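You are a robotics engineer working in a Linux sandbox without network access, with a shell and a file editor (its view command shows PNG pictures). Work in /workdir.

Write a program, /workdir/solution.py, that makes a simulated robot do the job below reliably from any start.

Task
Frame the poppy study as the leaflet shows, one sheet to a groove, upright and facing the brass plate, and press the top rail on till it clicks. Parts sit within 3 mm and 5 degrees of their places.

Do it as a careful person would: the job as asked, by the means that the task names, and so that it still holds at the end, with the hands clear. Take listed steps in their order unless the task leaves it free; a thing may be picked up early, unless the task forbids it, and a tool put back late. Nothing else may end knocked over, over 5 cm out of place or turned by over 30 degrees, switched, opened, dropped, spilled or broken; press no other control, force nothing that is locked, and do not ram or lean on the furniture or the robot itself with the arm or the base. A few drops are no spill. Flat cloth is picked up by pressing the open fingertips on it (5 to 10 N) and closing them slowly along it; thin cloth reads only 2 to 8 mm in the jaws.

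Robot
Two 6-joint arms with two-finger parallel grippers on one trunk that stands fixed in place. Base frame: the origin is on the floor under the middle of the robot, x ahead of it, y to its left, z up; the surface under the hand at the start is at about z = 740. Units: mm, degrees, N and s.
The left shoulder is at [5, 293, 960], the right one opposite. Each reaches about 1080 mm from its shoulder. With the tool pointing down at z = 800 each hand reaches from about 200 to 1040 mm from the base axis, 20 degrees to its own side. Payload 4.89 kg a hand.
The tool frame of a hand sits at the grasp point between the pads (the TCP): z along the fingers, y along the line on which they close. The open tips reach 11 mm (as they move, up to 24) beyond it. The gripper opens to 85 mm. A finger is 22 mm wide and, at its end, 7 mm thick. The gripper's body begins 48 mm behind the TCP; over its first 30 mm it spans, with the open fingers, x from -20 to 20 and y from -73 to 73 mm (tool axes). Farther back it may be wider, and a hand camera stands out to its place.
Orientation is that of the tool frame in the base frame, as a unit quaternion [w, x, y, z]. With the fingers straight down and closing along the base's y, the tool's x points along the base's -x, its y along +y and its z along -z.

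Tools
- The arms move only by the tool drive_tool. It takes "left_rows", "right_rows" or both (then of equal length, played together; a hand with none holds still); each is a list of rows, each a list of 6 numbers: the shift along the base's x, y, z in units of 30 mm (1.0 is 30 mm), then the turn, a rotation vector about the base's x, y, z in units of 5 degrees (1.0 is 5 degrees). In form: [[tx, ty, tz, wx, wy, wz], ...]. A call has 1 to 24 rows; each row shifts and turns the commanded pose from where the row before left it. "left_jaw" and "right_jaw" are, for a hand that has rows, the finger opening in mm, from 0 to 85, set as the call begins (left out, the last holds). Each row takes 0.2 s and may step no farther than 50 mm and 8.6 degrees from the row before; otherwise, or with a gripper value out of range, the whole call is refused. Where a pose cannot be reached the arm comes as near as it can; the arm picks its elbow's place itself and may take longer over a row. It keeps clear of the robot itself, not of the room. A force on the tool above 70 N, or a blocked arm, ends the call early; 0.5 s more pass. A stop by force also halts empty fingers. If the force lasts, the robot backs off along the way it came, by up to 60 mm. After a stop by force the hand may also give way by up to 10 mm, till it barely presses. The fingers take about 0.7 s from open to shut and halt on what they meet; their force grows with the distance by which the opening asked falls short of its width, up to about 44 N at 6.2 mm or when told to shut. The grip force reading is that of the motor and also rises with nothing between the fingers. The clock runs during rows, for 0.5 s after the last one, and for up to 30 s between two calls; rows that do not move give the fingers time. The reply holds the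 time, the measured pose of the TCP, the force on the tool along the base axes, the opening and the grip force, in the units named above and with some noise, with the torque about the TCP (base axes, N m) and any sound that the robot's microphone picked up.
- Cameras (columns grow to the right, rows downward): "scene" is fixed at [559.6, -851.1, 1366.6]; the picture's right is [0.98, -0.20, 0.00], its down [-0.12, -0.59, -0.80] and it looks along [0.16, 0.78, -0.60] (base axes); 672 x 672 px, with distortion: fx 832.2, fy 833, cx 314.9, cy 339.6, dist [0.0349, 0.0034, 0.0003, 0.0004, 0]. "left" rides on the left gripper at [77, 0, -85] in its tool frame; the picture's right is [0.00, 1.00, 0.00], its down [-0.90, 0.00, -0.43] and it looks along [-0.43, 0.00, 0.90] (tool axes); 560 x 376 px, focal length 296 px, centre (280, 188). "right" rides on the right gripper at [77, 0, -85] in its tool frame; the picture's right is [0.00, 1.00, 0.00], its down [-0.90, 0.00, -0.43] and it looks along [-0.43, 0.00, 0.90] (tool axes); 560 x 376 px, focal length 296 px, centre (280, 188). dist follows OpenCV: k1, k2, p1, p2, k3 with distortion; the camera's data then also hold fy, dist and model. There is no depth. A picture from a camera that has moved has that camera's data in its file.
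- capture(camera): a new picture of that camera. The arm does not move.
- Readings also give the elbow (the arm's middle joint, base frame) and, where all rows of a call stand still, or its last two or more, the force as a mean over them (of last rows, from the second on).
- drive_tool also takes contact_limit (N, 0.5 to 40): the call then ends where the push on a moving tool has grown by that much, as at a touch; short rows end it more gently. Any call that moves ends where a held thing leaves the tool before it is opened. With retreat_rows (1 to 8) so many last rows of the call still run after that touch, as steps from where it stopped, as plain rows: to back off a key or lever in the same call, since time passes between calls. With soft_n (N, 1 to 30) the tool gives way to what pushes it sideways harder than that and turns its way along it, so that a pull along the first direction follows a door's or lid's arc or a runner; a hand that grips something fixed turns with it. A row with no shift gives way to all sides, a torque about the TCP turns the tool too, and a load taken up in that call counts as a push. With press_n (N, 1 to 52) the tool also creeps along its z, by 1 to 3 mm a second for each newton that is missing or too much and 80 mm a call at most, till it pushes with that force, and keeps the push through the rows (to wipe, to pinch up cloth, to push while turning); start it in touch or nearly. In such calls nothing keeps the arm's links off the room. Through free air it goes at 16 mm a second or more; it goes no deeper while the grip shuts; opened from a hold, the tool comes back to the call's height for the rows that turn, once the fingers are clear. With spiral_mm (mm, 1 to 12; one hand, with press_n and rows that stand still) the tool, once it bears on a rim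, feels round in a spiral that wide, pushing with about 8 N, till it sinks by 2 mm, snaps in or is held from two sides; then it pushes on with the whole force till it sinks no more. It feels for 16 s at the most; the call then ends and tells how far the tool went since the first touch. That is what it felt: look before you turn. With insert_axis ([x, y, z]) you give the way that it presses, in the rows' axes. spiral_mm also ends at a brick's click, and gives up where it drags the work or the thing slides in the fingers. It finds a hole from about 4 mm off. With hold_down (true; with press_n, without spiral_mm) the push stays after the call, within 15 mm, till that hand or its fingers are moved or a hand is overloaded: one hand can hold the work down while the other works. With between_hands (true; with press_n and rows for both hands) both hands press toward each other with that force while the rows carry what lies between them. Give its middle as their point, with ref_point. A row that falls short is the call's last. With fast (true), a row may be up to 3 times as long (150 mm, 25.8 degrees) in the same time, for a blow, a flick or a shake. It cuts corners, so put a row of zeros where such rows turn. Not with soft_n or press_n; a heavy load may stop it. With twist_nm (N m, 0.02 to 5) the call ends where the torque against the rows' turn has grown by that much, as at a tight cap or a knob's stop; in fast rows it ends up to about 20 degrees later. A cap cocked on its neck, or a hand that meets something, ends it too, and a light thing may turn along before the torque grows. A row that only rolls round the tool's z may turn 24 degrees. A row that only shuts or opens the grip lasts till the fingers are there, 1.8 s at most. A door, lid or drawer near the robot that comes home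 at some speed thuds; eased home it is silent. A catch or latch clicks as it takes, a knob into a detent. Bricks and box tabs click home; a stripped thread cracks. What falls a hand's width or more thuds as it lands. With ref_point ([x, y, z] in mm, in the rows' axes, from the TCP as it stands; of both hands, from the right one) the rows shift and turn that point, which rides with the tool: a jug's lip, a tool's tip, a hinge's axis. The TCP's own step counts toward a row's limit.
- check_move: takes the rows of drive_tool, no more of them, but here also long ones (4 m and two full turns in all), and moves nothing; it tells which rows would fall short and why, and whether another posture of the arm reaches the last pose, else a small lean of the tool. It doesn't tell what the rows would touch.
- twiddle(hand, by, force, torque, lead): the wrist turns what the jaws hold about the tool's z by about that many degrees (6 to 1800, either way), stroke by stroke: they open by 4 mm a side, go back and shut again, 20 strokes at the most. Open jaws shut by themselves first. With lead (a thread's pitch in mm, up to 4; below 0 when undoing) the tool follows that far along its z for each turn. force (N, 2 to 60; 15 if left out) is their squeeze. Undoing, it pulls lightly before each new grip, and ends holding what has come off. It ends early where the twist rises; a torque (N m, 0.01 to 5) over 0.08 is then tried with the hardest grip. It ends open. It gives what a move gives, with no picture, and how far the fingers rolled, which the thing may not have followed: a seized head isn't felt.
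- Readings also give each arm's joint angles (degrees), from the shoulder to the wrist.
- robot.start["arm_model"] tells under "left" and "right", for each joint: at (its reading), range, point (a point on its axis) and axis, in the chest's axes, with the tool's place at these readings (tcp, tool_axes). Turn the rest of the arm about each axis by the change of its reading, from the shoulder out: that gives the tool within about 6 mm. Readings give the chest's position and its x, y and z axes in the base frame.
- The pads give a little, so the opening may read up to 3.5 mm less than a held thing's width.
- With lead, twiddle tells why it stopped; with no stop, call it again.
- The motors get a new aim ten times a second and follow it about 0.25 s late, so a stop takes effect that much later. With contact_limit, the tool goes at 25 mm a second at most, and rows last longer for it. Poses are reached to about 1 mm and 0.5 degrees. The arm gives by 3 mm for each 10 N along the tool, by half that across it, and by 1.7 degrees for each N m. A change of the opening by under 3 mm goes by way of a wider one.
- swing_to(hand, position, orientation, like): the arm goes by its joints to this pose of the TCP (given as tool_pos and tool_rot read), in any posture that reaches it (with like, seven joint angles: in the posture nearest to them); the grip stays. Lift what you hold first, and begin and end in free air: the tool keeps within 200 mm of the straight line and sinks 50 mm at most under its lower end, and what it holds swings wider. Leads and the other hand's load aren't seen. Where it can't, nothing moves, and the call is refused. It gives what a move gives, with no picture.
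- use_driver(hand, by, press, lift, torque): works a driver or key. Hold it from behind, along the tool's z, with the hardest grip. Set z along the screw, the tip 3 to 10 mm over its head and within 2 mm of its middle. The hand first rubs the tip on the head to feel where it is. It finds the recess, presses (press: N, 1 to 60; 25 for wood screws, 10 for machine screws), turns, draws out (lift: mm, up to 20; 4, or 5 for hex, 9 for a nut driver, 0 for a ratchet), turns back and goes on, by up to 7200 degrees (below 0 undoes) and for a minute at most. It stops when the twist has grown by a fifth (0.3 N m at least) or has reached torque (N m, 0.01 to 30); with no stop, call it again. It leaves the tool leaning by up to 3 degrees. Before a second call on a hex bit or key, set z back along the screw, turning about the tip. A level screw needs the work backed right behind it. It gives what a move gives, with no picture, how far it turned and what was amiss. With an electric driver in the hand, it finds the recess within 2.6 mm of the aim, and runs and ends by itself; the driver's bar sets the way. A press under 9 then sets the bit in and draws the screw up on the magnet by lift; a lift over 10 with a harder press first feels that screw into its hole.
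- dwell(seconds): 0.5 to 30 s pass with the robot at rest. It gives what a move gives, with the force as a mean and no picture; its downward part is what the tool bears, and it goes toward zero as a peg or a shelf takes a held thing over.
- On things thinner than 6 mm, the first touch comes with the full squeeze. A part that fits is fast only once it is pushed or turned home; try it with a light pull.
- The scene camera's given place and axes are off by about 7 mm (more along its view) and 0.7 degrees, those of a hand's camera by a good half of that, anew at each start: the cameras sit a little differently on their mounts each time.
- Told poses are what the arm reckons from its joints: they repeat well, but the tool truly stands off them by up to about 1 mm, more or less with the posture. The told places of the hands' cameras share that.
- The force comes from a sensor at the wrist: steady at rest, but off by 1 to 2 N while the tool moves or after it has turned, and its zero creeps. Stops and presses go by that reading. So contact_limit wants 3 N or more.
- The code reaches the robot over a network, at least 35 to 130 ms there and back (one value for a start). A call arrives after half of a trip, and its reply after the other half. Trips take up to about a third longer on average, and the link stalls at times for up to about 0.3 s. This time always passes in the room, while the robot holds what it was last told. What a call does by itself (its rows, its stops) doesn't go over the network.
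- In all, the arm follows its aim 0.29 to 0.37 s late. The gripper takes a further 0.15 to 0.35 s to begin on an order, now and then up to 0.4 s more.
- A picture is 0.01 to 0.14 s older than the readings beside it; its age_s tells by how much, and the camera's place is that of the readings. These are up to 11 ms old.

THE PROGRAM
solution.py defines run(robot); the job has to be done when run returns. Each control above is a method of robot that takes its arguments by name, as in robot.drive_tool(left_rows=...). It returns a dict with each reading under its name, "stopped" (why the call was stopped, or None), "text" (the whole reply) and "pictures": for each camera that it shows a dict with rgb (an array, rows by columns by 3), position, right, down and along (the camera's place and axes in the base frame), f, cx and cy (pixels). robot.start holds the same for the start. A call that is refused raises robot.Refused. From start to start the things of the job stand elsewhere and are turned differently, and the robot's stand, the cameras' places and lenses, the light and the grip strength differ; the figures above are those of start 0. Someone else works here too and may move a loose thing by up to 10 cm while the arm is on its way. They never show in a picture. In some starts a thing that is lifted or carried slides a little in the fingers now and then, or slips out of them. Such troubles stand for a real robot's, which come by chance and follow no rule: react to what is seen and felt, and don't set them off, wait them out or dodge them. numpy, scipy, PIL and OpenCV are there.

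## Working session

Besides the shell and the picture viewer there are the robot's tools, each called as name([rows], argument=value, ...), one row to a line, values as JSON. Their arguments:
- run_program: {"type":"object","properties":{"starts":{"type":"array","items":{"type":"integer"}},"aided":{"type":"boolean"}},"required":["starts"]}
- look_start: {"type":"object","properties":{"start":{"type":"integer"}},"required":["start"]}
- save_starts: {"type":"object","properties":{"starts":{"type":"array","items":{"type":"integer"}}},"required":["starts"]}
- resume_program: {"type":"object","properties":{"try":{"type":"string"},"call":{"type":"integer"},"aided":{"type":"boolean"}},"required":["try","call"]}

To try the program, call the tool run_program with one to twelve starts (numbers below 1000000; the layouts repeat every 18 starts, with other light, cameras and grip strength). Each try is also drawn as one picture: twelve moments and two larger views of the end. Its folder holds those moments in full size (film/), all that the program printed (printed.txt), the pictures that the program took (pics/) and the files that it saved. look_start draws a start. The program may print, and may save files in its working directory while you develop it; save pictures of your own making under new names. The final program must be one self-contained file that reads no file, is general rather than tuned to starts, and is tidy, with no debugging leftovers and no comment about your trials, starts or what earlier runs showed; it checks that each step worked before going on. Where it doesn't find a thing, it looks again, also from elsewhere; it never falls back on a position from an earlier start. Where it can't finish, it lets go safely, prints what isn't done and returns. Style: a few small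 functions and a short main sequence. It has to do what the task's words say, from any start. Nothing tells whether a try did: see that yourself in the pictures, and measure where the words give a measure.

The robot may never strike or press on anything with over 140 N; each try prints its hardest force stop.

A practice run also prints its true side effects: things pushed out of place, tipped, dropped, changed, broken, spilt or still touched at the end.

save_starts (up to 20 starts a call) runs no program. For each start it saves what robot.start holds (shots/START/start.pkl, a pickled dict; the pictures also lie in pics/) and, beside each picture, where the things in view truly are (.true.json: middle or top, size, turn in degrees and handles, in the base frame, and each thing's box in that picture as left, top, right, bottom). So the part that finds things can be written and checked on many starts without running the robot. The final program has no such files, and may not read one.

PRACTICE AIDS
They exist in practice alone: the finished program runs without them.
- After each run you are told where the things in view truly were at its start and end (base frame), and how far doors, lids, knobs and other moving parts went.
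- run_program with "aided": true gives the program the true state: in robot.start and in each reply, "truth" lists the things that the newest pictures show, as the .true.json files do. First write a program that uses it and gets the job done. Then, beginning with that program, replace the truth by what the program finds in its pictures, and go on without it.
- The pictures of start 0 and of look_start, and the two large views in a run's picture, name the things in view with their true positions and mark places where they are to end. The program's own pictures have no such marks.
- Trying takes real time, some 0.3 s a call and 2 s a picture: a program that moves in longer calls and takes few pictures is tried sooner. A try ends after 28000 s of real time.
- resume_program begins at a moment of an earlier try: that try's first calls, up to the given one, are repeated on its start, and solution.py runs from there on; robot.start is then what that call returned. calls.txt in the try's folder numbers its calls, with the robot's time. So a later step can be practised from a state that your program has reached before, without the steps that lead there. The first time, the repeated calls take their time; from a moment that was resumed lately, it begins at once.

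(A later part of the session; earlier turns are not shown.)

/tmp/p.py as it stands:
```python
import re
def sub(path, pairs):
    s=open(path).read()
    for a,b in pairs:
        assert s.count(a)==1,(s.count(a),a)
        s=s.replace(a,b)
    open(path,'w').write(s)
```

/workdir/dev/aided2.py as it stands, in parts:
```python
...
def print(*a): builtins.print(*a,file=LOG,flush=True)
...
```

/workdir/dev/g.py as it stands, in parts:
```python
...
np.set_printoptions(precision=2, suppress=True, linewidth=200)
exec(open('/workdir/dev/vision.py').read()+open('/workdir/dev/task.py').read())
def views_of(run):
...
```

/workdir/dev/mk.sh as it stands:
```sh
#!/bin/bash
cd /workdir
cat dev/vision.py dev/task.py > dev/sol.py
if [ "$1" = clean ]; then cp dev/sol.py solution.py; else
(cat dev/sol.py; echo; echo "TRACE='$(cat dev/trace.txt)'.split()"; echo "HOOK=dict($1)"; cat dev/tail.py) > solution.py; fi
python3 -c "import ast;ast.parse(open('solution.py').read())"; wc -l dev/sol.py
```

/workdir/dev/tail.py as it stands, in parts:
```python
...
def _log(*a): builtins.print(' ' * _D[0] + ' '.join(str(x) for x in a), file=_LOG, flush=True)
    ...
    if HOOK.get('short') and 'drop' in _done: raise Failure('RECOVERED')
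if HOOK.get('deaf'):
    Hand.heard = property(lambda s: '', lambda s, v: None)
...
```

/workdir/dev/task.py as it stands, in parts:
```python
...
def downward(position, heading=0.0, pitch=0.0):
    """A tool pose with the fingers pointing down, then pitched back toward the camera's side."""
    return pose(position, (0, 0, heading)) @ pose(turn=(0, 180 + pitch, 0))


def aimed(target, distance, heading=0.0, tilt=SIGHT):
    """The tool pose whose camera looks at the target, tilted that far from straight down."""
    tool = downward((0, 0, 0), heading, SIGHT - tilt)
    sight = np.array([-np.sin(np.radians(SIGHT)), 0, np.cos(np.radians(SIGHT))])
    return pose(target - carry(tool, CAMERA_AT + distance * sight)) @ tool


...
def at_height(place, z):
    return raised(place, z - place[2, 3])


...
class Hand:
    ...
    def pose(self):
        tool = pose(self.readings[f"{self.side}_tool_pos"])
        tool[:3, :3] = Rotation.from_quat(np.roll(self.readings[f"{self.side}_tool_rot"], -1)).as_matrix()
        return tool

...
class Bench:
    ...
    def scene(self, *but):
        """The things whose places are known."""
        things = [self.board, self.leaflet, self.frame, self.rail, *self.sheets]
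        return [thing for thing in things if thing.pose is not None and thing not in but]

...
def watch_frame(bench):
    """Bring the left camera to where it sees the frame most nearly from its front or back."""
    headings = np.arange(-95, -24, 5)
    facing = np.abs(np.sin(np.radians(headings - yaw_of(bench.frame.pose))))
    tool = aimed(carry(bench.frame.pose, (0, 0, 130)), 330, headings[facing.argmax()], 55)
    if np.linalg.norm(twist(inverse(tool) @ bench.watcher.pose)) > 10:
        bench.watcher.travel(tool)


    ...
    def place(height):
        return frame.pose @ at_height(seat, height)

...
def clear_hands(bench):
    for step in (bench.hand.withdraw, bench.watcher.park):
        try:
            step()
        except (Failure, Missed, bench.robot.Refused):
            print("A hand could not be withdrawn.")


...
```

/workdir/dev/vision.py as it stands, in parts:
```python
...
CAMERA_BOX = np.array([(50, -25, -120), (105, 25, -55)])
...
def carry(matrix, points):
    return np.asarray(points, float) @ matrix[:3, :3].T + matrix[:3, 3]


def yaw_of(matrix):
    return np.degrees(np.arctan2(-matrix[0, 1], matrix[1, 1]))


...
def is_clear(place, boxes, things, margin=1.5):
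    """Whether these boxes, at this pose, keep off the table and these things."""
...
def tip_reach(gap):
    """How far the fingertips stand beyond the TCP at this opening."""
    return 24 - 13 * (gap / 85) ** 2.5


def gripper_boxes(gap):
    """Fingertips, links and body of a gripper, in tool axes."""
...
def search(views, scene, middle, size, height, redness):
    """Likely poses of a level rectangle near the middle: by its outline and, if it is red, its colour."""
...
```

```bash
cd /workdir; grep -B4 -A1 'held thing left' runs/057_start2/log.txt | grep '#\|\*' | cut -c1-130; cat > /tmp/oc.py <<'E'
import glob,re,ast,numpy as np
for f in sorted(glob.glob('/workdir/runs/0[4-9]*/log.txt')):
    L=open(f).read().split('\n'); rail=None; out=[]
    for i,l in enumerate(L):
        m=re.search(r'\* top rail (\(.*\))',l)
        if m: rail=ast.literal_eval(m[1])
        if '== lift_rail' in l:
            p=[x for x in L[:i] if x.lstrip().startswith('#')][-1]
            pos=np.array(ast.literal_eval(re.search(r'r (\[[^\]]*\])',p)[1]))
            nxt=[x for x in L[i:] if x.lstrip().startswith('#')][:3]
            out.append((round(np.linalg.norm(pos[:2]-rail[0][:2])),round(pos[2]-rail[0][2]),re.search(r'gap \S+ (\S+)',p)[1],'SLIP' if any('held thing' in x for x in nxt) else 'ok'))
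    if out and (max(o[0] for o in out)>12 or len(out)>1): print(f.split('/')[-2],out)
E
python3 /tmp/oc.py
```

```text
   #150 268.1 r [538.7, -717.4, 891.8] 88.2 F [0.3, 0.2, -0.6] gap 4.0 19.1   
         * poppy study ([586.0, -716.0, 863.0], -91.0, 59, [833.0, 894.0])
   #151 270.9 r [625.2, -718.8, 1034.2] 88.9 F [-2.3, -1.8, -3.3] gap 4.0 19.1   
         * poppy study ([625.0, -719.0, 976.0], -91.0, 2, [917.0, 1034.0])
  #152 274.2 r [663.3, -271.8, 1035.8] 89.8 F [-2.2, -1.5, -3.1] gap 0.0 17.0  STOP  the held thing left the tool; the commanded  
        * poppy study ([651.0, -422.0, 803.0], -90.0, 0, [748.0, 858.0])
    #176 316.4 r [651.0, -422.9, 854.9] -90.5 F [0.0, -0.1, -0.1] gap 38.4 0.1 {'contact_limit': 5.0}  
    #177 318.8 r [651.0, -422.9, 854.9] -90.5 F [0.4, -0.2, -0.2] gap 4.0 19.0 {'right_jaw': 0}  
          * poppy study ([650.0, -422.0, 803.0], -91.0, 0, [748.0, 858.0])
   #178 320.8 r [651.3, -423.3, 954.2] -90.6 F [0.0, -0.3, -0.3] gap 0.0 18.3  STOP  the held thing left the tool; the commanded  
         * poppy study ([651.0, -422.0, 803.0], -91.0, 0, [748.0, 858.0])
  #281 506.2 r [685.9, -103.7, 890.1] 88.9 F [-0.1, -0.1, 0.7] gap 38.1 0.1   
  #282 508.6 r [685.8, -104.9, 853.8] 89.4 F [-0.3, -0.2, -0.1] gap 38.1 0.0 {'contact_limit': 5.0}  
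  #283 510.9 r [686.0, -104.9, 853.6] 89.4 F [0.4, 0.0, -0.3] gap 2.9 18.6 {'right_jaw': 0}  
 #284 513.0 r [686.0, -105.2, 955.2] 89.4 F [0.0, 0.3, -0.7] gap 0.0 18.6  STOP  the held thing left the tool; the commanded  
       * glass pane ([688.0, -103.0, 803.0], -90.0, 3, [748.0, 858.0])
   #333 603.7 r [624.3, -83.3, 772.3] -100.3 F [-0.2, -0.1, 0.0] gap 62.1 0.1 {'contact_limit': 5.0}  
   #334 605.9 r [624.2, -83.3, 772.3] -100.6 F [-0.1, -0.2, -0.2] gap 44.0 23.1 {'right_jaw': 0}  
         * top rail ([624.0, -83.0, 758.0], 79.0, 0, [748.0, 767.0])
   #335 608.1 r [670.8, -155.9, 862.6] -100.6 F [0.6, -0.1, -1.0] gap 0.0 18.3  STOP  the held thing left the tool; the commanded 
         * top rail ([640.0, -107.0, 757.0], 81.0, 0, [748.0, 767.0])
   #357 646.3 r [632.5, -162.7, 771.3] -98.5 F [0.0, 0.4, -0.1] gap 62.4 0.0 {'contact_limit': 5.0}  
   #358 648.6 r [632.4, -162.7, 771.3] -98.8 F [-0.7, -0.2, 0.3] gap 44.0 22.4 {'right_jaw': 0}  
         * top rail ([641.0, -107.0, 758.0], 81.0, 0, [748.0, 767.0])
   #359 650.8 r [632.6, -162.9, 886.9] -98.8 F [0.2, -0.3, 0.0] gap 0.0 18.7  STOP  the held thing left the tool; the commanded  
         * top rail ([640.0, -110.0, 757.0], 81.0, 0, [748.0, 767.0])
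048_start5 [(21, 13, '33.4', 'ok')]
050_start77 [(20, 14, '30.0', 'ok')]
051_start95 [(20, 13, '21.4', 'ok')]
056_start5 [(51, 14, '32.9', 'ok')]
057_start2 [(0, 14, '23.1', 'SLIP'), (56, 13, '22.4', 'SLIP'), (57, 13, '22.9', 'ok')]
```

```bash
cd /workdir; cat > /tmp/e1.py <<'E'
import sys; sys.path.insert(0,'/tmp')
from p import sub
sub('/workdir/dev/task.py',[('''    """Bring the left camera to where it sees the frame most nearly from its front or back."""
''','''    """Bring the left camera as nearly before or behind the frame as it can go, clear of the right hand."""
'''),
('''    tool = aimed(carry(bench.frame.pose, (0, 0, 130)), 330, headings[facing.argmax()], 55)
''','''    under_hand = at_height(bench.hand.pose, bench.frame.pose[2, 3] + 130)[:3, 3]
    tool = aimed(under_hand, 330, headings[facing.argmax()], 55)
'''),
('''(bench.hand.withdraw, bench.watcher.park)''','''(bench.watcher.park, bench.hand.withdraw)'''),
])
sub('/workdir/dev/tail.py',[('''if HOOK.get('deaf'):''','''if HOOK.get('offc'):
    _prg = plan_rail_grip
    def plan_rail_grip(bench, place, span=60):
        side = 1 if place[1, 0] * HOOK['offc'] > 0 else -1
        for heading in sorted((0, 180), key=lambda h: (place @ downward((0, 0, 0), h))[1, 0] * -1):
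            tool = place @ downward((58 * side, 0, 2.5 + tip_reach(44)), heading)
            if abs(yaw_of(tool)) < 115 and is_clear(tool, [*gripper_boxes(62), CAMERA_BOX], bench.scene(bench.rail)):
                _log('HOOK offcentre'); return tool, 62
        return _prg(bench, place)
if HOOK.get('deaf'):''')])
E
python3 /tmp/e1.py; dev/mk.sh "offc=1"
```

```text
1277 dev/sol.py
```

run_program(starts=[0,2,7,10,11,9], aided=true)

```text
start 0: the program ran to its end; ended at 325 s after 189 calls; force stops 0; side effects: none; picture: runs/059_start0/film.png
truly, at the start (base frame, mm): box frame middle [722.0, -228.0, 822.0], turned -89.0 degrees; glass pane middle [634.0, -24.0, 803.0], turned -89.0 degrees; window mount middle [753.0, -433.0, 803.0], turned -89.0 degrees; poppy study middle [640.0, -434.0, 803.0], turned -89.0 degrees; backing board middle [744.0, -23.0, 803.0], turned -89.0 degrees; top rail middle [602.0, -230.0, 757.0], turned -89.0 degrees; framing board middle [682.0, -229.0, 753.0], turned -89.0 degrees; yellow painting shirt middle [671.0, 385.0, 764.0], its own corners (two of the hem, then the upper outer ends) [[647.0, 412.0, 741.0], [634.0, 364.0, 742.0], [696.0, 294.0, 741.0], [576.0, 463.0, 743.0]], the middle of its top edge [674.0, 426.0, 741.0], 25% lying open
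truly, at the end (base frame, mm): box frame middle [722.0, -229.0, 822.0], turned -89.0 degrees; glass pane middle [708.0, -229.0, 830.0], turned -89.0 degrees; window mount middle [717.0, -229.0, 830.0], turned -89.0 degrees; poppy study middle [727.0, -228.0, 830.0], turned -89.0 degrees; top rail middle [722.0, -229.0, 896.0], turned -89.0 degrees; framing board middle [682.0, -229.0, 753.0], turned -89.0 degrees; frame leaflet middle [987.0, -190.0, 873.0], turned -85.0 degrees
The study is framed and the top rail has clicked on.

start 2: the program ran to its end; ended at 342 s after 182 calls; force stops 0; side effects: none; picture: runs/059_start2/film.png
truly, at the start (base frame, mm): box frame middle [767.0, -309.0, 822.0], turned -91.0 degrees; glass pane middle [686.0, -103.0, 803.0], turned -91.0 degrees; window mount middle [793.0, -514.0, 803.0], turned -91.0 degrees; poppy study middle [679.0, -513.0, 803.0], turned -91.0 degrees; backing board middle [796.0, -104.0, 803.0], turned -91.0 degrees; top rail middle [624.0, -83.0, 757.0], turned 79.0 degrees; framing board middle [727.0, -308.0, 753.0], turned -91.0 degrees
truly, at the end (base frame, mm): box frame middle [767.0, -309.0, 822.0], turned -91.0 degrees; glass pane middle [754.0, -309.0, 830.0], turned -91.0 degrees; window mount middle [763.0, -309.0, 830.0], turned -91.0 degrees; poppy study middle [772.0, -309.0, 830.0], turned -91.0 degrees; top rail middle [767.0, -309.0, 896.0], turned -91.0 degrees; framing board middle [727.0, -308.0, 753.0], turned -91.0 degrees; frame leaflet middle [1036.0, -385.0, 873.0], turned -85.0 degrees
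The study is framed and the top rail has clicked on.

start 7: the program ran to its end; ended at 326 s after 184 calls; force stops 0; side effects: none; picture: runs/059_start7/film.png
truly, at the start (base frame, mm): box frame middle [772.0, -250.0, 822.0], turned -90.0 degrees; glass pane middle [687.0, -45.0, 803.0], turned -90.0 degrees; window mount middle [801.0, -455.0, 803.0], turned -90.0 degrees; poppy study middle [687.0, -455.0, 803.0], turned -90.0 degrees; backing board middle [797.0, -45.0, 803.0], turned -90.0 degrees; top rail middle [612.0, -182.0, 757.0], turned -70.0 degrees; framing board middle [732.0, -250.0, 753.0], turned -90.0 degrees
truly, at the end (base frame, mm): box frame middle [772.0, -250.0, 822.0], turned -90.0 degrees; glass pane middle [758.0, -249.0, 830.0], turned -90.0 degrees; window mount middle [768.0, -250.0, 830.0], turned -90.0 degrees; poppy study middle [777.0, -250.0, 830.0], turned -90.0 degrees; top rail middle [772.0, -250.0, 896.0], turned -90.0 degrees; framing board middle [732.0, -250.0, 753.0], turned -90.0 degrees; frame leaflet middle [1017.0, -295.0, 873.0], turned -99.0 degrees
The study is framed and the top rail has clicked on.

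start 10: the program ran to its end; ended at 304 s after 167 calls; force stops 0; side effects: none; picture: runs/059_start10/film.png
truly, at the start (base frame, mm): box frame middle [718.0, -330.0, 822.0], turned -87.0 degrees; glass pane middle [624.0, -129.0, 803.0], turned -87.0 degrees; window mount middle [756.0, -533.0, 803.0], turned -87.0 degrees; poppy study middle [643.0, -538.0, 803.0], turned -87.0 degrees; backing board middle [734.0, -124.0, 803.0], turned -87.0 degrees; top rail middle [572.0, -249.0, 757.0], turned -93.0 degrees; framing board middle [678.0, -332.0, 753.0], turned -87.0 degrees
truly, at the end (base frame, mm): box frame middle [718.0, -330.0, 822.0], turned -87.0 degrees; glass pane middle [705.0, -331.0, 830.0], turned -87.0 degrees; window mount middle [714.0, -330.0, 830.0], turned -87.0 degrees; poppy study middle [723.0, -329.0, 830.0], turned -87.0 degrees; top rail middle [718.0, -330.0, 896.0], turned -88.0 degrees; framing board middle [678.0, -332.0, 753.0], turned -87.0 degrees; frame leaflet middle [965.0, -373.0, 873.0], turned -88.0 degrees
The study is framed and the top rail has clicked on.

start 11: the program ran to its end; ended at 295 s after 162 calls; force stops 0; side effects: none; picture: runs/059_start11/film.png
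truly, at the start (base frame, mm): box frame middle [703.0, -281.0, 822.0], turned -173.0 degrees; glass pane middle [645.0, -69.0, 803.0], turned -89.0 degrees; window mount middle [765.0, -477.0, 803.0], turned -89.0 degrees; poppy study middle [651.0, -479.0, 803.0], turned -89.0 degrees; backing board middle [755.0, -67.0, 803.0], turned -89.0 degrees; top rail middle [553.0, -111.0, 756.0], turned 93.0 degrees; yellow painting shirt middle [671.0, 335.0, 764.0], its own corners (two of the hem, then the upper outer ends) [[647.0, 362.0, 741.0], [634.0, 314.0, 742.0], [696.0, 244.0, 741.0], [576.0, 413.0, 743.0]], the middle of its top edge [674.0, 376.0, 741.0], 25% lying open
truly, at the end (base frame, mm): box frame middle [704.0, -281.0, 822.0], turned -173.0 degrees; glass pane middle [702.0, -268.0, 830.0], turned -173.0 degrees; window mount middle [704.0, -277.0, 830.0], turned -173.0 degrees; poppy study middle [704.0, -286.0, 830.0], turned -173.0 degrees; backing board middle [705.0, -294.0, 830.0], turned -173.0 degrees; top rail middle [704.0, -281.0, 896.0], turned -173.0 degrees; framing board middle [693.0, -273.0, 753.0], turned -89.0 degrees; frame leaflet middle [992.0, -372.0, 873.0], turned -99.0 degrees
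The study is framed and the top rail has clicked on.

start 9: the program ran to its end; ended at 531 s after 315 calls; force stops 0; side effects: none; picture: runs/059_start9/film.png
truly, at the start (base frame, mm): box frame middle [797.0, -268.0, 822.0], turned 90.0 degrees; glass pane middle [648.0, -51.0, 803.0], turned -90.0 degrees; window mount middle [763.0, -461.0, 803.0], turned -90.0 degrees; poppy study middle [649.0, -461.0, 803.0], turned -90.0 degrees; backing board middle [758.0, -51.0, 803.0], turned -90.0 degrees; top rail middle [579.0, -196.0, 757.0], turned 100.0 degrees; framing board middle [693.0, -256.0, 753.0], turned -90.0 degrees
truly, at the end (base frame, mm): box frame middle [797.0, -268.0, 822.0], turned 90.0 degrees; backing board middle [784.0, -268.0, 830.0], turned 90.0 degrees; top rail middle [797.0, -268.0, 896.0], turned -90.0 degrees; frame leaflet middle [989.0, -252.0, 873.0], turned -89.0 degrees; framing board middle [693.0, -256.0, 753.0], turned -90.0 degrees
The study is framed and the top rail has clicked on.
```

```bash
cd /workdir; dev/mk.sh clean; python3 dev/fin.py 059; python3 /tmp/oc.py | grep 059; for f in runs/059_*/log.txt; do grep "contact_limit': 6}" $f | cut -c1-60; done
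```

```text
1277 dev/sol.py
059_start0 ba  0.2  14.0 z830 y0 t0 | po -0.9   5.0 z830 y0 t0 | wi -0.1  -5.0 z830 y0 t0 | gl -0.2 -14.0 z830 y0 t0 | to  0.0   0.0 z896 y0 t0 bump1
059_start2 ba  0.8  14.0 z830 y0 t0 | po -0.1   5.0 z830 y0 t0 | wi  0.1  -4.0 z830 y0 t0 | gl  0.2 -13.0 z830 y0 t0 | to -0.0   0.0 z896 y0 t0
059_start7 ba  0.0  13.0 z830 y0 t0 | po  0.0   5.0 z830 y0 t0 | wi -0.0  -4.0 z830 y0 t0 | gl -1.0 -14.0 z830 y0 t0 | to  0.0   0.0 z896 y0 t0
059_start9 ba -0.0  13.0 z830 y0 t180 | po -0.0   4.0 z830 y0 t0 | wi  1.0  -5.0 z830 y0 t0 | gl  0.0 -14.0 z830 y0 t0 | to  0.0   0.0 z896 y180 t0 missed2 fallen1
059_start10 ba -1.3  14.1 z830 y0 t0 | po -0.7   5.0 z830 y0 t0 | wi -0.2  -4.0 z830 y0 t0 | gl  0.3 -13.0 z830 y0 t0 | to  0.0   0.0 z896 y-1 t0 spiral1
059_start11 ba  0.6  13.0 z830 y0 t0 | po  0.6   5.0 z830 y0 t0 | wi -0.5  -4.0 z830 y0 t0 | gl  0.4 -13.1 z830 y0 t0 | to -0.0   0.0 z896 y0 t0 spiral1
059_start0 [(57, 15, '43.3', 'ok')]
059_start10 [(59, 15, '35.8', 'ok')]
059_start2 [(57, 15, '22.9', 'ok')]
059_start7 [(58, 15, '43.2', 'ok')]
059_start9 [(58, 15, '39.0', 'ok')]
  #183 314.8 r [720.5, -170.9, 910.9] -88.5 F [-1.5, -2.2, 3
  #160 291.5 r [715.8, -270.6, 919.7] -87.2 F [-0.1, -0.3, -
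  #155 282.2 r [704.8, -280.9, 920.1] 6.8 F [0.4, -0.5, 0.7]
  #176 330.6 r [766.7, -366.8, 909.9] 89.3 F [0.6, 0.6, 3.9]
  #178 316.3 r [772.2, -192.1, 910.8] -89.8 F [-0.2, 0.2, 0.
  #309 520.5 r [797.8, -326.2, 911.8] 90.2 F [-1.2, 0.2, 3.1
```

```bash
cd /workdir && wc -l solution.py && dev/mk.sh clean && md5sum solution.py && python3 -c "import ast;ast.parse(open('solution.py').read())" && grep -n "truth\|open(\|HOOK\|debug" solution.py | head; ls runs | tail -5; cat /tmp/ends.py
```

```text
1277 solution.py
1277 dev/sol.py
5ab74bad340a8b80f9de661e5342f3d6  solution.py
059_start10
059_start11
059_start2
059_start7
059_start9
import cv2,numpy as np,sys,glob
fs=sorted(glob.glob(f'/workdir/runs/{sys.argv[1]}_*'))
ims=[]
for f in fs:
    im=cv2.imread(sorted(glob.glob(f+'/film/*.png'))[-1])
    h,w=im.shape[:2]; im=cv2.resize(im[h//4:h*7//8,w//6:w*5//6],(400,375),interpolation=cv2.INTER_AREA)
    cv2.putText(im,f.split('start')[-1],(5,22),0,.8,(0,0,255),2); ims.append(im)
n=3 if len(ims)<=6 else 4
while len(ims)%n: ims.append(ims[0]*0)
cv2.imwrite('/workdir/v/a.png',np.vstack([np.hstack(ims[i:i+n]) for i in range(0,len(ims),n)]))
```

run_program(starts=[107,108,109,110,111,112,113,114,115,116,117,118], aided=false)

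```text
start 107: the program ran to its end; ended at 316 s after 171 calls; force stops 0; side effects: none; picture: runs/060_start107/film.png
truly, at the start (base frame, mm): box frame middle [706.0, -384.0, 822.0], turned -15.0 degrees; glass pane middle [632.0, -151.0, 803.0], turned -88.0 degrees; window mount middle [758.0, -557.0, 803.0], turned -88.0 degrees; poppy study middle [645.0, -561.0, 803.0], turned -88.0 degrees; backing board middle [742.0, -147.0, 803.0], turned -88.0 degrees; top rail middle [537.0, -436.0, 755.0], turned 84.0 degrees; framing board middle [683.0, -354.0, 753.0], turned -88.0 degrees
truly, at the end (base frame, mm): box frame middle [706.0, -384.0, 822.0], turned -15.0 degrees; glass pane middle [703.0, -398.0, 830.0], turned -15.0 degrees; window mount middle [705.0, -389.0, 830.0], turned -15.0 degrees; poppy study middle [707.0, -380.0, 830.0], turned -15.0 degrees; backing board middle [709.0, -372.0, 830.0], turned -15.0 degrees; top rail middle [706.0, -384.0, 896.0], turned 165.0 degrees; framing board middle [683.0, -354.0, 753.0], turned -88.0 degrees; frame leaflet middle [953.0, -470.0, 873.0], turned -92.0 degrees
The study is framed and the top rail has clicked on.

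start 108: the program ran to its end; ended at 345 s after 195 calls; force stops 0; side effects: none; picture: runs/060_start108/film.png
truly, at the start (base frame, mm): box frame middle [722.0, -228.0, 822.0], turned -89.0 degrees; glass pane middle [634.0, -24.0, 803.0], turned -89.0 degrees; window mount middle [753.0, -433.0, 803.0], turned -89.0 degrees; poppy study middle [640.0, -434.0, 803.0], turned -89.0 degrees; backing board middle [744.0, -23.0, 803.0], turned -89.0 degrees; top rail middle [602.0, -230.0, 757.0], turned -89.0 degrees; framing board middle [682.0, -229.0, 753.0], turned -89.0 degrees
truly, at the end (base frame, mm): box frame middle [722.0, -228.0, 822.0], turned -89.0 degrees; glass pane middle [708.0, -229.0, 830.0], turned -89.0 degrees; window mount middle [717.0, -229.0, 830.0], turned -89.0 degrees; poppy study middle [726.0, -228.0, 830.0], turned -89.0 degrees; top rail middle [722.0, -228.0, 896.0], turned -89.0 degrees; framing board middle [682.0, -229.0, 753.0], turned -89.0 degrees; frame leaflet middle [987.0, -190.0, 873.0], turned -85.0 degrees
The study is framed and the top rail has clicked on.

start 109: the program ran to its end; ended at 306 s after 175 calls; force stops 0; side effects: none; picture: runs/060_start109/film.png
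truly, at the start (base frame, mm): box frame middle [724.0, -196.0, 822.0], turned -85.0 degrees; glass pane middle [620.0, 0.0, 803.0], turned -85.0 degrees; window mount middle [772.0, -398.0, 803.0], turned -85.0 degrees; poppy study middle [659.0, -408.0, 803.0], turned -85.0 degrees; backing board middle [730.0, 10.0, 803.0], turned -85.0 degrees; top rail middle [541.0, -205.0, 755.0], turned 92.0 degrees; framing board middle [684.0, -200.0, 753.0], turned -85.0 degrees
truly, at the end (base frame, mm): box frame middle [724.0, -196.0, 822.0], turned -85.0 degrees; glass pane middle [711.0, -198.0, 830.0], turned -85.0 degrees; window mount middle [720.0, -196.0, 830.0], turned -85.0 degrees; poppy study middle [728.0, -197.0, 830.0], turned -84.0 degrees; top rail middle [724.0, -196.0, 896.0], turned 95.0 degrees; framing board middle [684.0, -200.0, 753.0], turned -85.0 degrees; frame leaflet middle [997.0, -252.0, 873.0], turned -89.0 degrees
The study is framed and the top rail has clicked on.

start 110: the program ran to its end; ended at 302 s after 169 calls; force stops 0; side effects: none; picture: runs/060_start110/film.png
truly, at the start (base frame, mm): box frame middle [767.0, -309.0, 822.0], turned -91.0 degrees; glass pane middle [686.0, -103.0, 803.0], turned -91.0 degrees; window mount middle [793.0, -514.0, 803.0], turned -91.0 degrees; poppy study middle [679.0, -513.0, 803.0], turned -91.0 degrees; backing board middle [796.0, -104.0, 803.0], turned -91.0 degrees; top rail middle [624.0, -83.0, 757.0], turned 79.0 degrees; framing board middle [727.0, -308.0, 753.0], turned -91.0 degrees; yellow painting shirt middle [721.0, 335.0, 764.0], its own corners (two of the hem, then the upper outer ends) [[697.0, 362.0, 741.0], [684.0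, 315.0, 742.0], [746.0, 244.0, 741.0], [626.0, 413.0, 743.0]], the middle of its top edge [724.0, 376.0, 741.0], 25% lying open
truly, at the end (base frame, mm): box frame middle [767.0, -309.0, 822.0], turned -91.0 degrees; glass pane middle [753.0, -308.0, 830.0], turned -91.0 degrees; window mount middle [762.0, -309.0, 830.0], turned -91.0 degrees; poppy study middle [772.0, -308.0, 830.0], turned -91.0 degrees; top rail middle [767.0, -309.0, 896.0], turned -90.0 degrees; framing board middle [727.0, -308.0, 753.0], turned -91.0 degrees; frame leaflet middle [1036.0, -385.0, 873.0], turned -85.0 degrees
The study is framed and the top rail has clicked on.

start 111: the program ran to its end; ended at 316 s after 179 calls; force stops 0; side effects: none; picture: runs/060_start111/film.png
truly, at the start (base frame, mm): box frame middle [722.0, -250.0, 822.0], turned -90.0 degrees; glass pane middle [637.0, -45.0, 803.0], turned -90.0 degrees; window mount middle [751.0, -455.0, 803.0], turned -90.0 degrees; poppy study middle [637.0, -455.0, 803.0], turned -90.0 degrees; backing board middle [747.0, -45.0, 803.0], turned -90.0 degrees; top rail middle [585.0, -265.0, 757.0], turned -61.0 degrees; framing board middle [682.0, -250.0, 753.0], turned -90.0 degrees
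truly, at the end (base frame, mm): box frame middle [722.0, -250.0, 822.0], turned -90.0 degrees; glass pane middle [708.0, -250.0, 830.0], turned -90.0 degrees; window mount middle [717.0, -249.0, 830.0], turned -90.0 degrees; poppy study middle [726.0, -250.0, 830.0], turned -90.0 degrees; top rail middle [722.0, -250.0, 896.0], turned 90.0 degrees; framing board middle [682.0, -250.0, 753.0], turned -90.0 degrees; frame leaflet middle [972.0, -361.0, 873.0], turned -91.0 degrees
The study is framed and the top rail has clicked on.

start 112: the program ran to its end; ended at 306 s after 164 calls; force stops 0; side effects: none; picture: runs/060_start112/film.png
truly, at the start (base frame, mm): box frame middle [727.0, -276.0, 822.0], turned -88.0 degrees; glass pane middle [635.0, -74.0, 803.0], turned -88.0 degrees; window mount middle [762.0, -480.0, 803.0], turned -88.0 degrees; poppy study middle [649.0, -484.0, 803.0], turned -88.0 degrees; backing board middle [745.0, -70.0, 803.0], turned -88.0 degrees; top rail middle [607.0, -280.0, 757.0], turned -88.0 degrees; framing board middle [687.0, -277.0, 753.0], turned -88.0 degrees
truly, at the end (base frame, mm): box frame middle [726.0, -276.0, 822.0], turned -88.0 degrees; glass pane middle [713.0, -276.0, 830.0], turned -88.0 degrees; window mount middle [721.0, -276.0, 830.0], turned -88.0 degrees; poppy study middle [731.0, -277.0, 830.0], turned -88.0 degrees; top rail middle [726.0, -276.0, 896.0], turned -88.0 degrees; framing board middle [687.0, -277.0, 753.0], turned -88.0 degrees; frame leaflet middle [974.0, -304.0, 873.0], turned -93.0 degrees
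The study is framed and the top rail has clicked on.

start 113: the program ran to its end; ended at 332 s after 182 calls; force stops 0; side effects: none; picture: runs/060_start113/film.png
truly, at the start (base frame, mm): box frame middle [704.0, -253.0, 822.0], turned 165.0 degrees; glass pane middle [647.0, -3.0, 803.0], turned -91.0 degrees; window mount middle [750.0, -415.0, 803.0], turned -91.0 degrees; poppy study middle [637.0, -413.0, 803.0], turned -91.0 degrees; backing board middle [757.0, -5.0, 803.0], turned -91.0 degrees; top rail middle [607.0, -45.0, 757.0], turned 88.0 degrees
truly, at the end (base frame, mm): box frame middle [703.0, -253.0, 822.0], turned 166.0 degrees; glass pane middle [706.0, -239.0, 830.0], turned 166.0 degrees; window mount middle [705.0, -248.0, 830.0], turned 166.0 degrees; poppy study middle [702.0, -257.0, 830.0], turned 166.0 degrees; backing board middle [700.0, -265.0, 830.0], turned 166.0 degrees; top rail middle [703.0, -253.0, 896.0], turned 166.0 degrees; framing board middle [687.0, -209.0, 753.0], turned -91.0 degrees; frame leaflet middle [983.0, -293.0, 873.0], turned -87.0 degrees; yellow painting shirt middle [671.0, 435.0, 764.0], its own corners (two of the hem, then the upper outer ends) [[647.0, 462.0, 741.0], [634.0, 414.0, 742.0], [696.0, 344.0, 741.0], [576.0, 513.0, 743.0]], the middle of its top edge [674.0, 476.0, 741.0], 25% lying open
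The study is framed and the top rail has clicked on.

start 114: the program ran to its end; ended at 334 s after 194 calls; force stops 0; side effects: none; picture: runs/060_start114/film.png
truly, at the start (base frame, mm): box frame middle [721.0, -234.0, 822.0], turned -88.0 degrees; glass pane middle [629.0, -32.0, 803.0], turned -88.0 degrees; window mount middle [756.0, -438.0, 803.0], turned -88.0 degrees; poppy study middle [642.0, -442.0, 803.0], turned -88.0 degrees; backing board middle [739.0, -29.0, 803.0], turned -88.0 degrees; top rail middle [552.0, -164.0, 757.0], turned -102.0 degrees; framing board middle [681.0, -236.0, 753.0], turned -88.0 degrees
truly, at the end (base frame, mm): box frame middle [720.0, -234.0, 822.0], turned -88.0 degrees; glass pane middle [707.0, -234.0, 830.0], turned -88.0 degrees; window mount middle [716.0, -234.0, 830.0], turned -88.0 degrees; poppy study middle [725.0, -235.0, 830.0], turned -88.0 degrees; top rail middle [720.0, -234.0, 896.0], turned -88.0 degrees; framing board middle [681.0, -236.0, 753.0], turned -88.0 degrees; frame leaflet middle [961.0, -299.0, 873.0], turned -86.0 degrees
The study is framed and the top rail has clicked on.

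start 115: the program ran to its end; ended at 303 s after 177 calls; force stops 0; side effects: none; picture: runs/060_start115/film.png
truly, at the start (base frame, mm): box frame middle [772.0, -250.0, 822.0], turned -90.0 degrees; glass pane middle [687.0, -45.0, 803.0], turned -90.0 degrees; window mount middle [801.0, -455.0, 803.0], turned -90.0 degrees; poppy study middle [687.0, -455.0, 803.0], turned -90.0 degrees; backing board middle [797.0, -45.0, 803.0], turned -90.0 degrees; top rail middle [612.0, -182.0, 757.0], turned -70.0 degrees; framing board middle [732.0, -250.0, 753.0], turned -90.0 degrees
truly, at the end (base frame, mm): box frame middle [772.0, -250.0, 822.0], turned -90.0 degrees; glass pane middle [759.0, -250.0, 830.0], turned -90.0 degrees; window mount middle [768.0, -250.0, 830.0], turned -90.0 degrees; poppy study middle [776.0, -250.0, 830.0], turned -90.0 degrees; top rail middle [772.0, -250.0, 896.0], turned -90.0 degrees; framing board middle [732.0, -250.0, 753.0], turned -90.0 degrees; frame leaflet middle [1017.0, -295.0, 873.0], turned -99.0 degrees
The study is framed and the top rail has clicked on.

start 116: the program ran to its end; ended at 312 s after 167 calls; force stops 0; side effects: none; picture: runs/060_start116/film.png
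truly, at the start (base frame, mm): box frame middle [724.0, -307.0, 822.0], turned -90.0 degrees; glass pane middle [638.0, -103.0, 803.0], turned -90.0 degrees; window mount middle [755.0, -512.0, 803.0], turned -90.0 degrees; poppy study middle [641.0, -513.0, 803.0], turned -90.0 degrees; backing board middle [748.0, -102.0, 803.0], turned -90.0 degrees; top rail middle [563.0, -326.0, 757.0], turned -78.0 degrees; framing board middle [684.0, -308.0, 753.0], turned -90.0 degrees
truly, at the end (base frame, mm): box frame middle [724.0, -307.0, 822.0], turned -90.0 degrees; glass pane middle [711.0, -308.0, 830.0], turned -90.0 degrees; window mount middle [720.0, -308.0, 830.0], turned -90.0 degrees; poppy study middle [729.0, -307.0, 830.0], turned -90.0 degrees; top rail middle [724.0, -307.0, 896.0], turned -90.0 degrees; framing board middle [684.0, -308.0, 753.0], turned -90.0 degrees; frame leaflet middle [1004.0, -244.0, 873.0], turned -108.0 degrees
The study is framed and the top rail has clicked on.

start 117: the program ran to its end; ended at 334 s after 171 calls; force stops 0; side effects: none; picture: runs/060_start117/film.png
truly, at the start (base frame, mm): box frame middle [797.0, -268.0, 822.0], turned 90.0 degrees; glass pane middle [648.0, -51.0, 803.0], turned -90.0 degrees; window mount middle [763.0, -461.0, 803.0], turned -90.0 degrees; poppy study middle [649.0, -461.0, 803.0], turned -90.0 degrees; backing board middle [758.0, -51.0, 803.0], turned -90.0 degrees; top rail middle [579.0, -196.0, 757.0], turned 100.0 degrees; framing board middle [693.0, -256.0, 753.0], turned -90.0 degrees
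truly, at the end (base frame, mm): box frame middle [798.0, -268.0, 822.0], turned 90.0 degrees; backing board middle [785.0, -268.0, 830.0], turned 90.0 degrees; top rail middle [798.0, -268.0, 896.0], turned -90.0 degrees; frame leaflet middle [989.0, -252.0, 873.0], turned -89.0 degrees; framing board middle [693.0, -256.0, 753.0], turned -90.0 degrees
The study is framed and the top rail has clicked on.

start 118: the program ran to its end; ended at 302 s after 165 calls; force stops 0; side effects: none; picture: runs/060_start118/film.png
truly, at the start (base frame, mm): box frame middle [718.0, -330.0, 822.0], turned -87.0 degrees; glass pane middle [624.0, -129.0, 803.0], turned -87.0 degrees; window mount middle [756.0, -533.0, 803.0], turned -87.0 degrees; poppy study middle [643.0, -538.0, 803.0], turned -87.0 degrees; backing board middle [734.0, -124.0, 803.0], turned -87.0 degrees; top rail middle [572.0, -249.0, 757.0], turned -93.0 degrees; framing board middle [678.0, -332.0, 753.0], turned -87.0 degrees; yellow painting shirt middle [671.0, 285.0, 764.0], its own corners (two of the hem, then the upper outer ends) [[647.0, 312.0, 741.0], [634.0, 264.0, 742.0], [696.0, 194.0, 741.0], [576.0, 363.0, 743.0]], the middle of its top edge [674.0, 326.0, 741.0], 25% lying open
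truly, at the end (base frame, mm): box frame middle [718.0, -330.0, 822.0], turned -87.0 degrees; glass pane middle [704.0, -331.0, 830.0], turned -87.0 degrees; window mount middle [714.0, -330.0, 830.0], turned -87.0 degrees; poppy study middle [723.0, -330.0, 830.0], turned -87.0 degrees; top rail middle [718.0, -330.0, 896.0], turned -87.0 degrees; framing board middle [678.0, -332.0, 753.0], turned -87.0 degrees; frame leaflet middle [965.0, -373.0, 873.0], turned -88.0 degrees
The study is framed and the top rail has clicked on.
```

```bash
cd /workdir && md5sum solution.py && python3 /tmp/ends.py 060 && ls runs/060_start107 runs/060_start107/film && for d in runs/060_*; do echo $d $(wc -l < $d/calls.txt) "clicks:" $(grep -ci click $d/calls.txt) "thuds:" $(grep -ci thud $d/calls.txt); done; head -30 runs/060_start108/calls.txt
```

```text
5ab74bad340a8b80f9de661e5342f3d6  solution.py
runs/060_start107:
calls.txt
film
film.png
pics
printed.txt
solution.py

runs/060_start107/film:
00_0s.png
01_18s.png
02_40s.png
03_69s.png
04_88s.png
05_109s.png
06_129s.png
07_157s.png
08_185s.png
09_235s.png
10_281s.png
11_316s.png
runs/060_start107 171 clicks: 0 thuds: 0
runs/060_start108 195 clicks: 0 thuds: 0
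runs/060_start109 175 clicks: 0 thuds: 0
runs/060_start110 169 clicks: 0 thuds: 0
runs/060_start111 179 clicks: 0 thuds: 0
runs/060_start112 164 clicks: 0 thuds: 0
runs/060_start113 182 clicks: 0 thuds: 0
runs/060_start114 194 clicks: 0 thuds: 0
runs/060_start115 177 clicks: 0 thuds: 0
runs/060_start116 167 clicks: 0 thuds: 0
runs/060_start117 171 clicks: 0 thuds: 0
runs/060_start118 165 clicks: 0 thuds: 0
1 3.8 s drive_tool
2 5.5 s drive_tool
3 5.6 s capture
4 7.4 s drive_tool
5 7.5 s capture
6 11.9 s drive_tool
7 12.0 s capture
8 13.7 s drive_tool
9 13.8 s capture
10 18.4 s drive_tool
11 18.6 s capture
12 21.1 s drive_tool
13 21.2 s capture
14 24.0 s drive_tool
15 24.1 s capture
16 28.7 s drive_tool
17 28.8 s capture
18 33.4 s drive_tool
19 33.5 s capture
20 36.9 s drive_tool
21 38.2 s drive_tool
22 38.3 s capture
23 40.3 s drive_tool
24 42.6 s drive_tool
25 45.2 s drive_tool
26 48.2 s drive_tool
27 50.3 s drive_tool
28 55.1 s drive_tool
29 55.2 s capture
30 55.3 s capture
```

View /workdir/v/a.png

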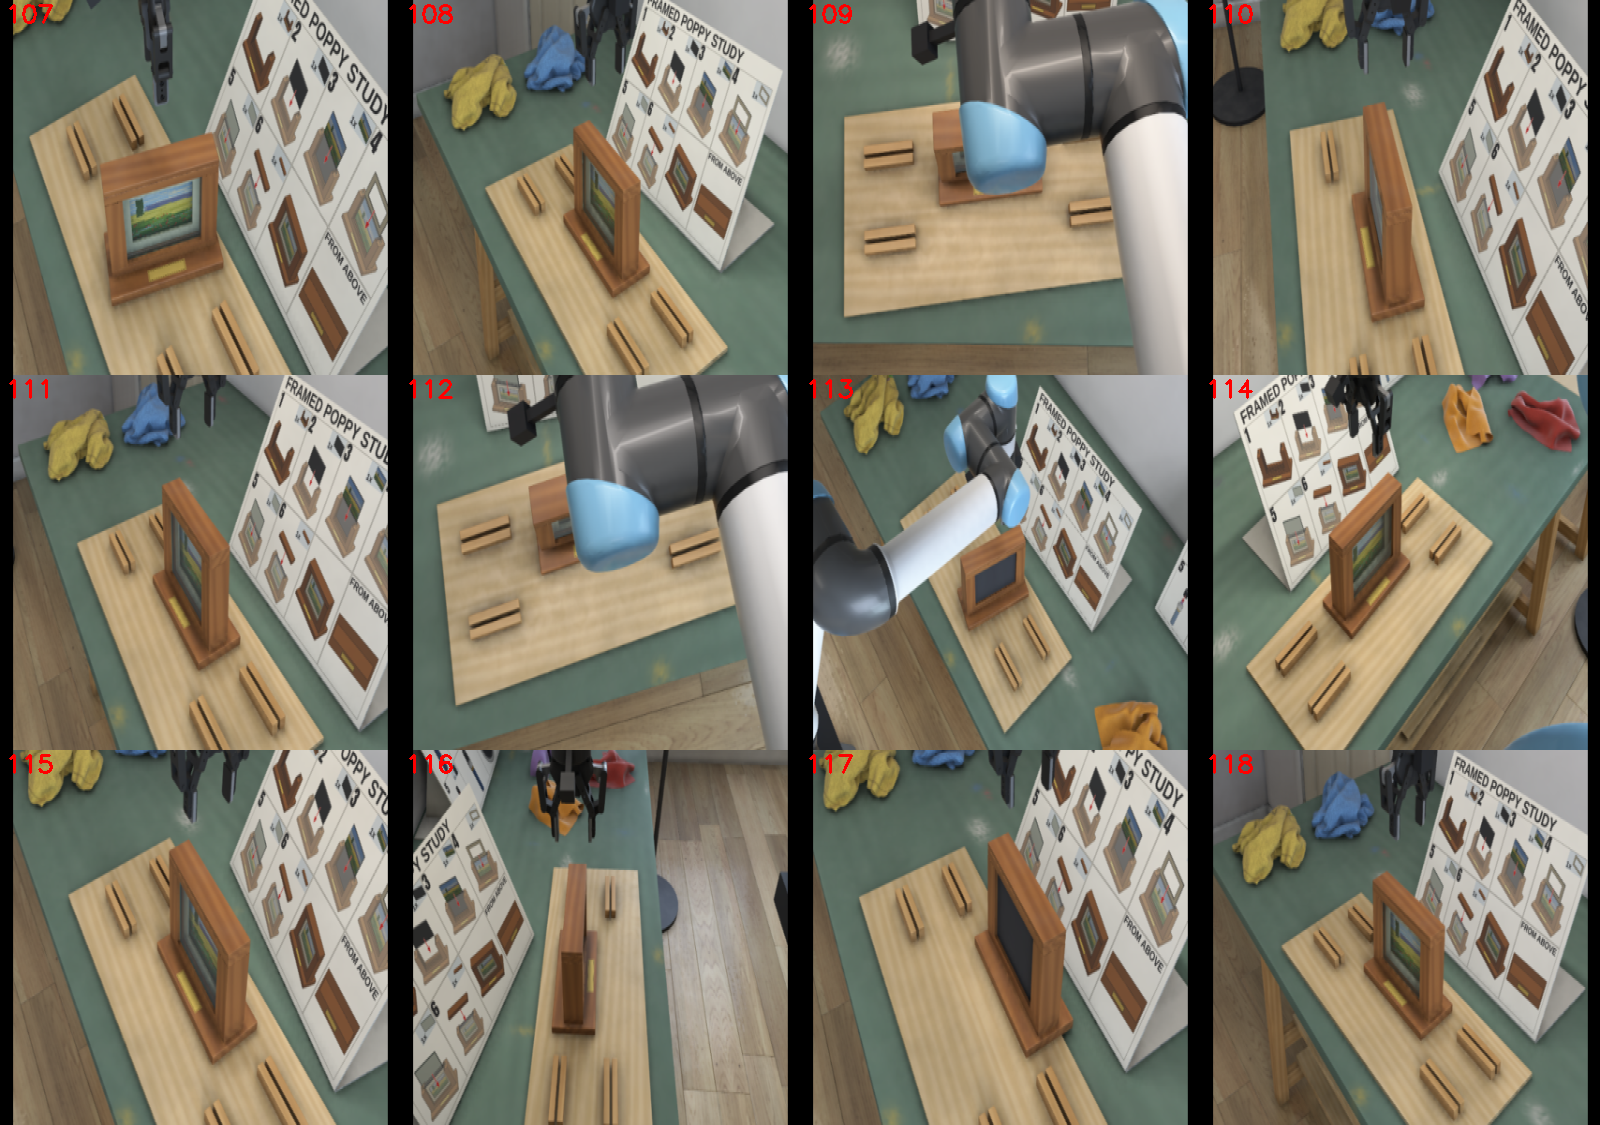

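```bash
cd /workdir && sed -n '/^def lift_sheet/,$p' solution.py | head -5; grep -n "^def " solution.py | sed -n '55,140p'; sed -n '/^def run(/,$p' solution.py; for s in 108 114 113 111 115 112; do echo; echo $s; awk '{printf "%s", ($4=="capture")?"c":(($4=="drive_tool")?"D":"["$4"]")}' runs/060_start$s/calls.txt; done; echo; ls runs/060_start117/pics | grep png | tr '\n' ' '
```

```text
806:def line_up(bench, part, seat, gate):
829:def take(bench, part, tool, opening):
838:def plan_slide(bench, hand, part, shift, spots, line):
858:def slide(bench, hand, part, shift, spots, line):
881:def sheet_grip(*places):
887:def pick_from_stand(bench, sheet, seat):
914:def find_propped(bench, sheet):
928:def pluck(bench, sheet, seat):
946:def find_lying(bench, sheet):
953:def find_table_edge(bench, y):
965:def way_to_edge(bench, sheet, edge):
980:def detours(bench, sheet, edge):
988:def sliding_spots(sheet, shift):
996:def bring_to_edge(bench, sheet, edge):
1013:def leaning(place, angle):
1018:def scoop(bench, sheet, grip):
1040:def pick_lying(bench, sheet, seat):
1054:def turn_over(bench, sheet):
1070:def sky_shown(bench, study):
1080:def pick_fallen(bench, sheet, seat):
1092:def lower_sheet(bench, sheet, seat, first):
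1109:def feel_seated(bench, sheet, seat):
1122:def frame_sheet(bench, sheet, groove):
1146:def plan_rail_grip(bench, place, span=60):
1158:def make_room(bench):
1170:def lift_rail(bench):
1182:def pick_rail(bench):
1200:def rail_seat(bench):
1207:def press_rail(bench):
1231:def fit_rail(bench):
1256:def clear_hands(bench):
1264:def run(robot):
def run(robot):
    bench = Bench(robot)
    to_fit = [part.name for part in (*bench.sheets, bench.rail)]
    try:
        survey(bench)
        for sheet, groove in zip(bench.sheets, GROOVES):
            frame_sheet(bench, sheet, groove)
            to_fit.remove(sheet.name)
        fit_rail(bench)
        print("The study is framed and the top rail has clicked on.")
    except (Failure, robot.Refused) as problem:
        print(f"Stopped: {problem}. Not fitted: {', '.join(to_fit)}.")
    finally:
        clear_hands(bench)

108
DDcDcDcDcDcDcDcDcDcDDcDDDDDDccDDccDDcDDDDDDDcDDcDDDDDDccDDccDDDcDDDDDDDcDDcDDDDDDccDDccDDDDDDDcDDDDDDDcDDcDDDDDDccDDccDDDDDDDcDDDDDDDcDcDcDcDDcDDDcDDDcDDDDDDcDcDcDcDDcDDDcDDDcDDDDDccDDccDDDDDccDD
114
DDcDcDcDcDcDcDcDcDcDDcDDDDDDDcDDcDDDDDDccDDccDDDDDcDDDDDDDcDDcDDDDDDDcDDcDDDDDDccDDccDDcDDDDDDDcDDcDDDDDDccDDccDDDcDDDDDDDcDDcDDDDDDccDDccDDDDDDDcDDDDDDDcDcDcDcDDcDDDcDDDcDDDDDccDDccDDDDDDDDccDD
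113
DDcDcDcDcDcDcDcDcDcDDcDDDDDDccDDccDDcDDDDDDDcDDcDDDDDDDcDDcDDDDDDccDDccDDDDDDDcDDDDDDDcDDcDDDDDDccDDccDDDDcDDDDDDDcDDcDDDDDDccDDccDDDDDDDcDDDDDDDcDcDcDcDDcDDDcDDDcDDDDDccDDccDDDDccDD
111
DDcDcDcDcDcDcDcDcDcDDcDDDDDDccDDccDDDDccDDccDDcDDDDDDDcDDcDDDDDDccDDccDDDDcDDDDDDDcDDcDDDDDDccDDccDDDcDDDDDDDcDDcDDDDDDccDDccDDDDDDDcDDDDDDDcDcDcDcDDcDDDcDDDcDDDDDDccDDccDDDDDccDD
115
DDcDcDcDcDcDcDcDcDcDDcDDDDDDccDDccDDDDcDDDDDDDcDDcDDDDDDccDDccDDDDDDDcDDDDDDDcDDcDDDDDDccDDccDDDDDDDcDDDDDDDcDDcDDDDDDccDDccDDDDDDDcDDDDDDDcDcDcDcDDcDDDcDDDcDDDDDDccDDccDDDDccDD
112
DDcDcDcDcDcDcDcDcDcDDcDDDDDDccDDccDDcDDDDDDDcDDcDDDDDDccDDccDDDDDcDDDDDDDcDDcDDDDDDccDDccDDcDDDDDDDcDDcDDDDDDccDDccDDDcDDDDDDDcDcDcDcDDcDDDcDDDcDDDDDDccDDccDDDDccDD
000_left.png 000_right.png 000_scene.png 004_right.png 006_right.png 009_right.png 011_right.png 014_right.png 016_right.png 019_right.png 021_right.png 024_right.png 027_right.png 038_left.png 039_right.png 042_left.png 043_right.png 049_right.png 059_right.png 063_right.png 073_left.png 074_right.png 077_left.png 078_right.png 088_right.png 098_right.png 102_right.png 111_left.png 112_right.png 115_left.png 116_right.png 122_right.png 131_right.png 135_right.png 143_left.png 144_right.png 148_left.png 149_right.png 152_right.png 161_right.png 164_right.png 166_right.png 168_right.png 172_right.png 176_right.png 180_right.png 187_left.png 188_right.png 192_left.png 193_right.png 202_left.png 203_right.png 
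```

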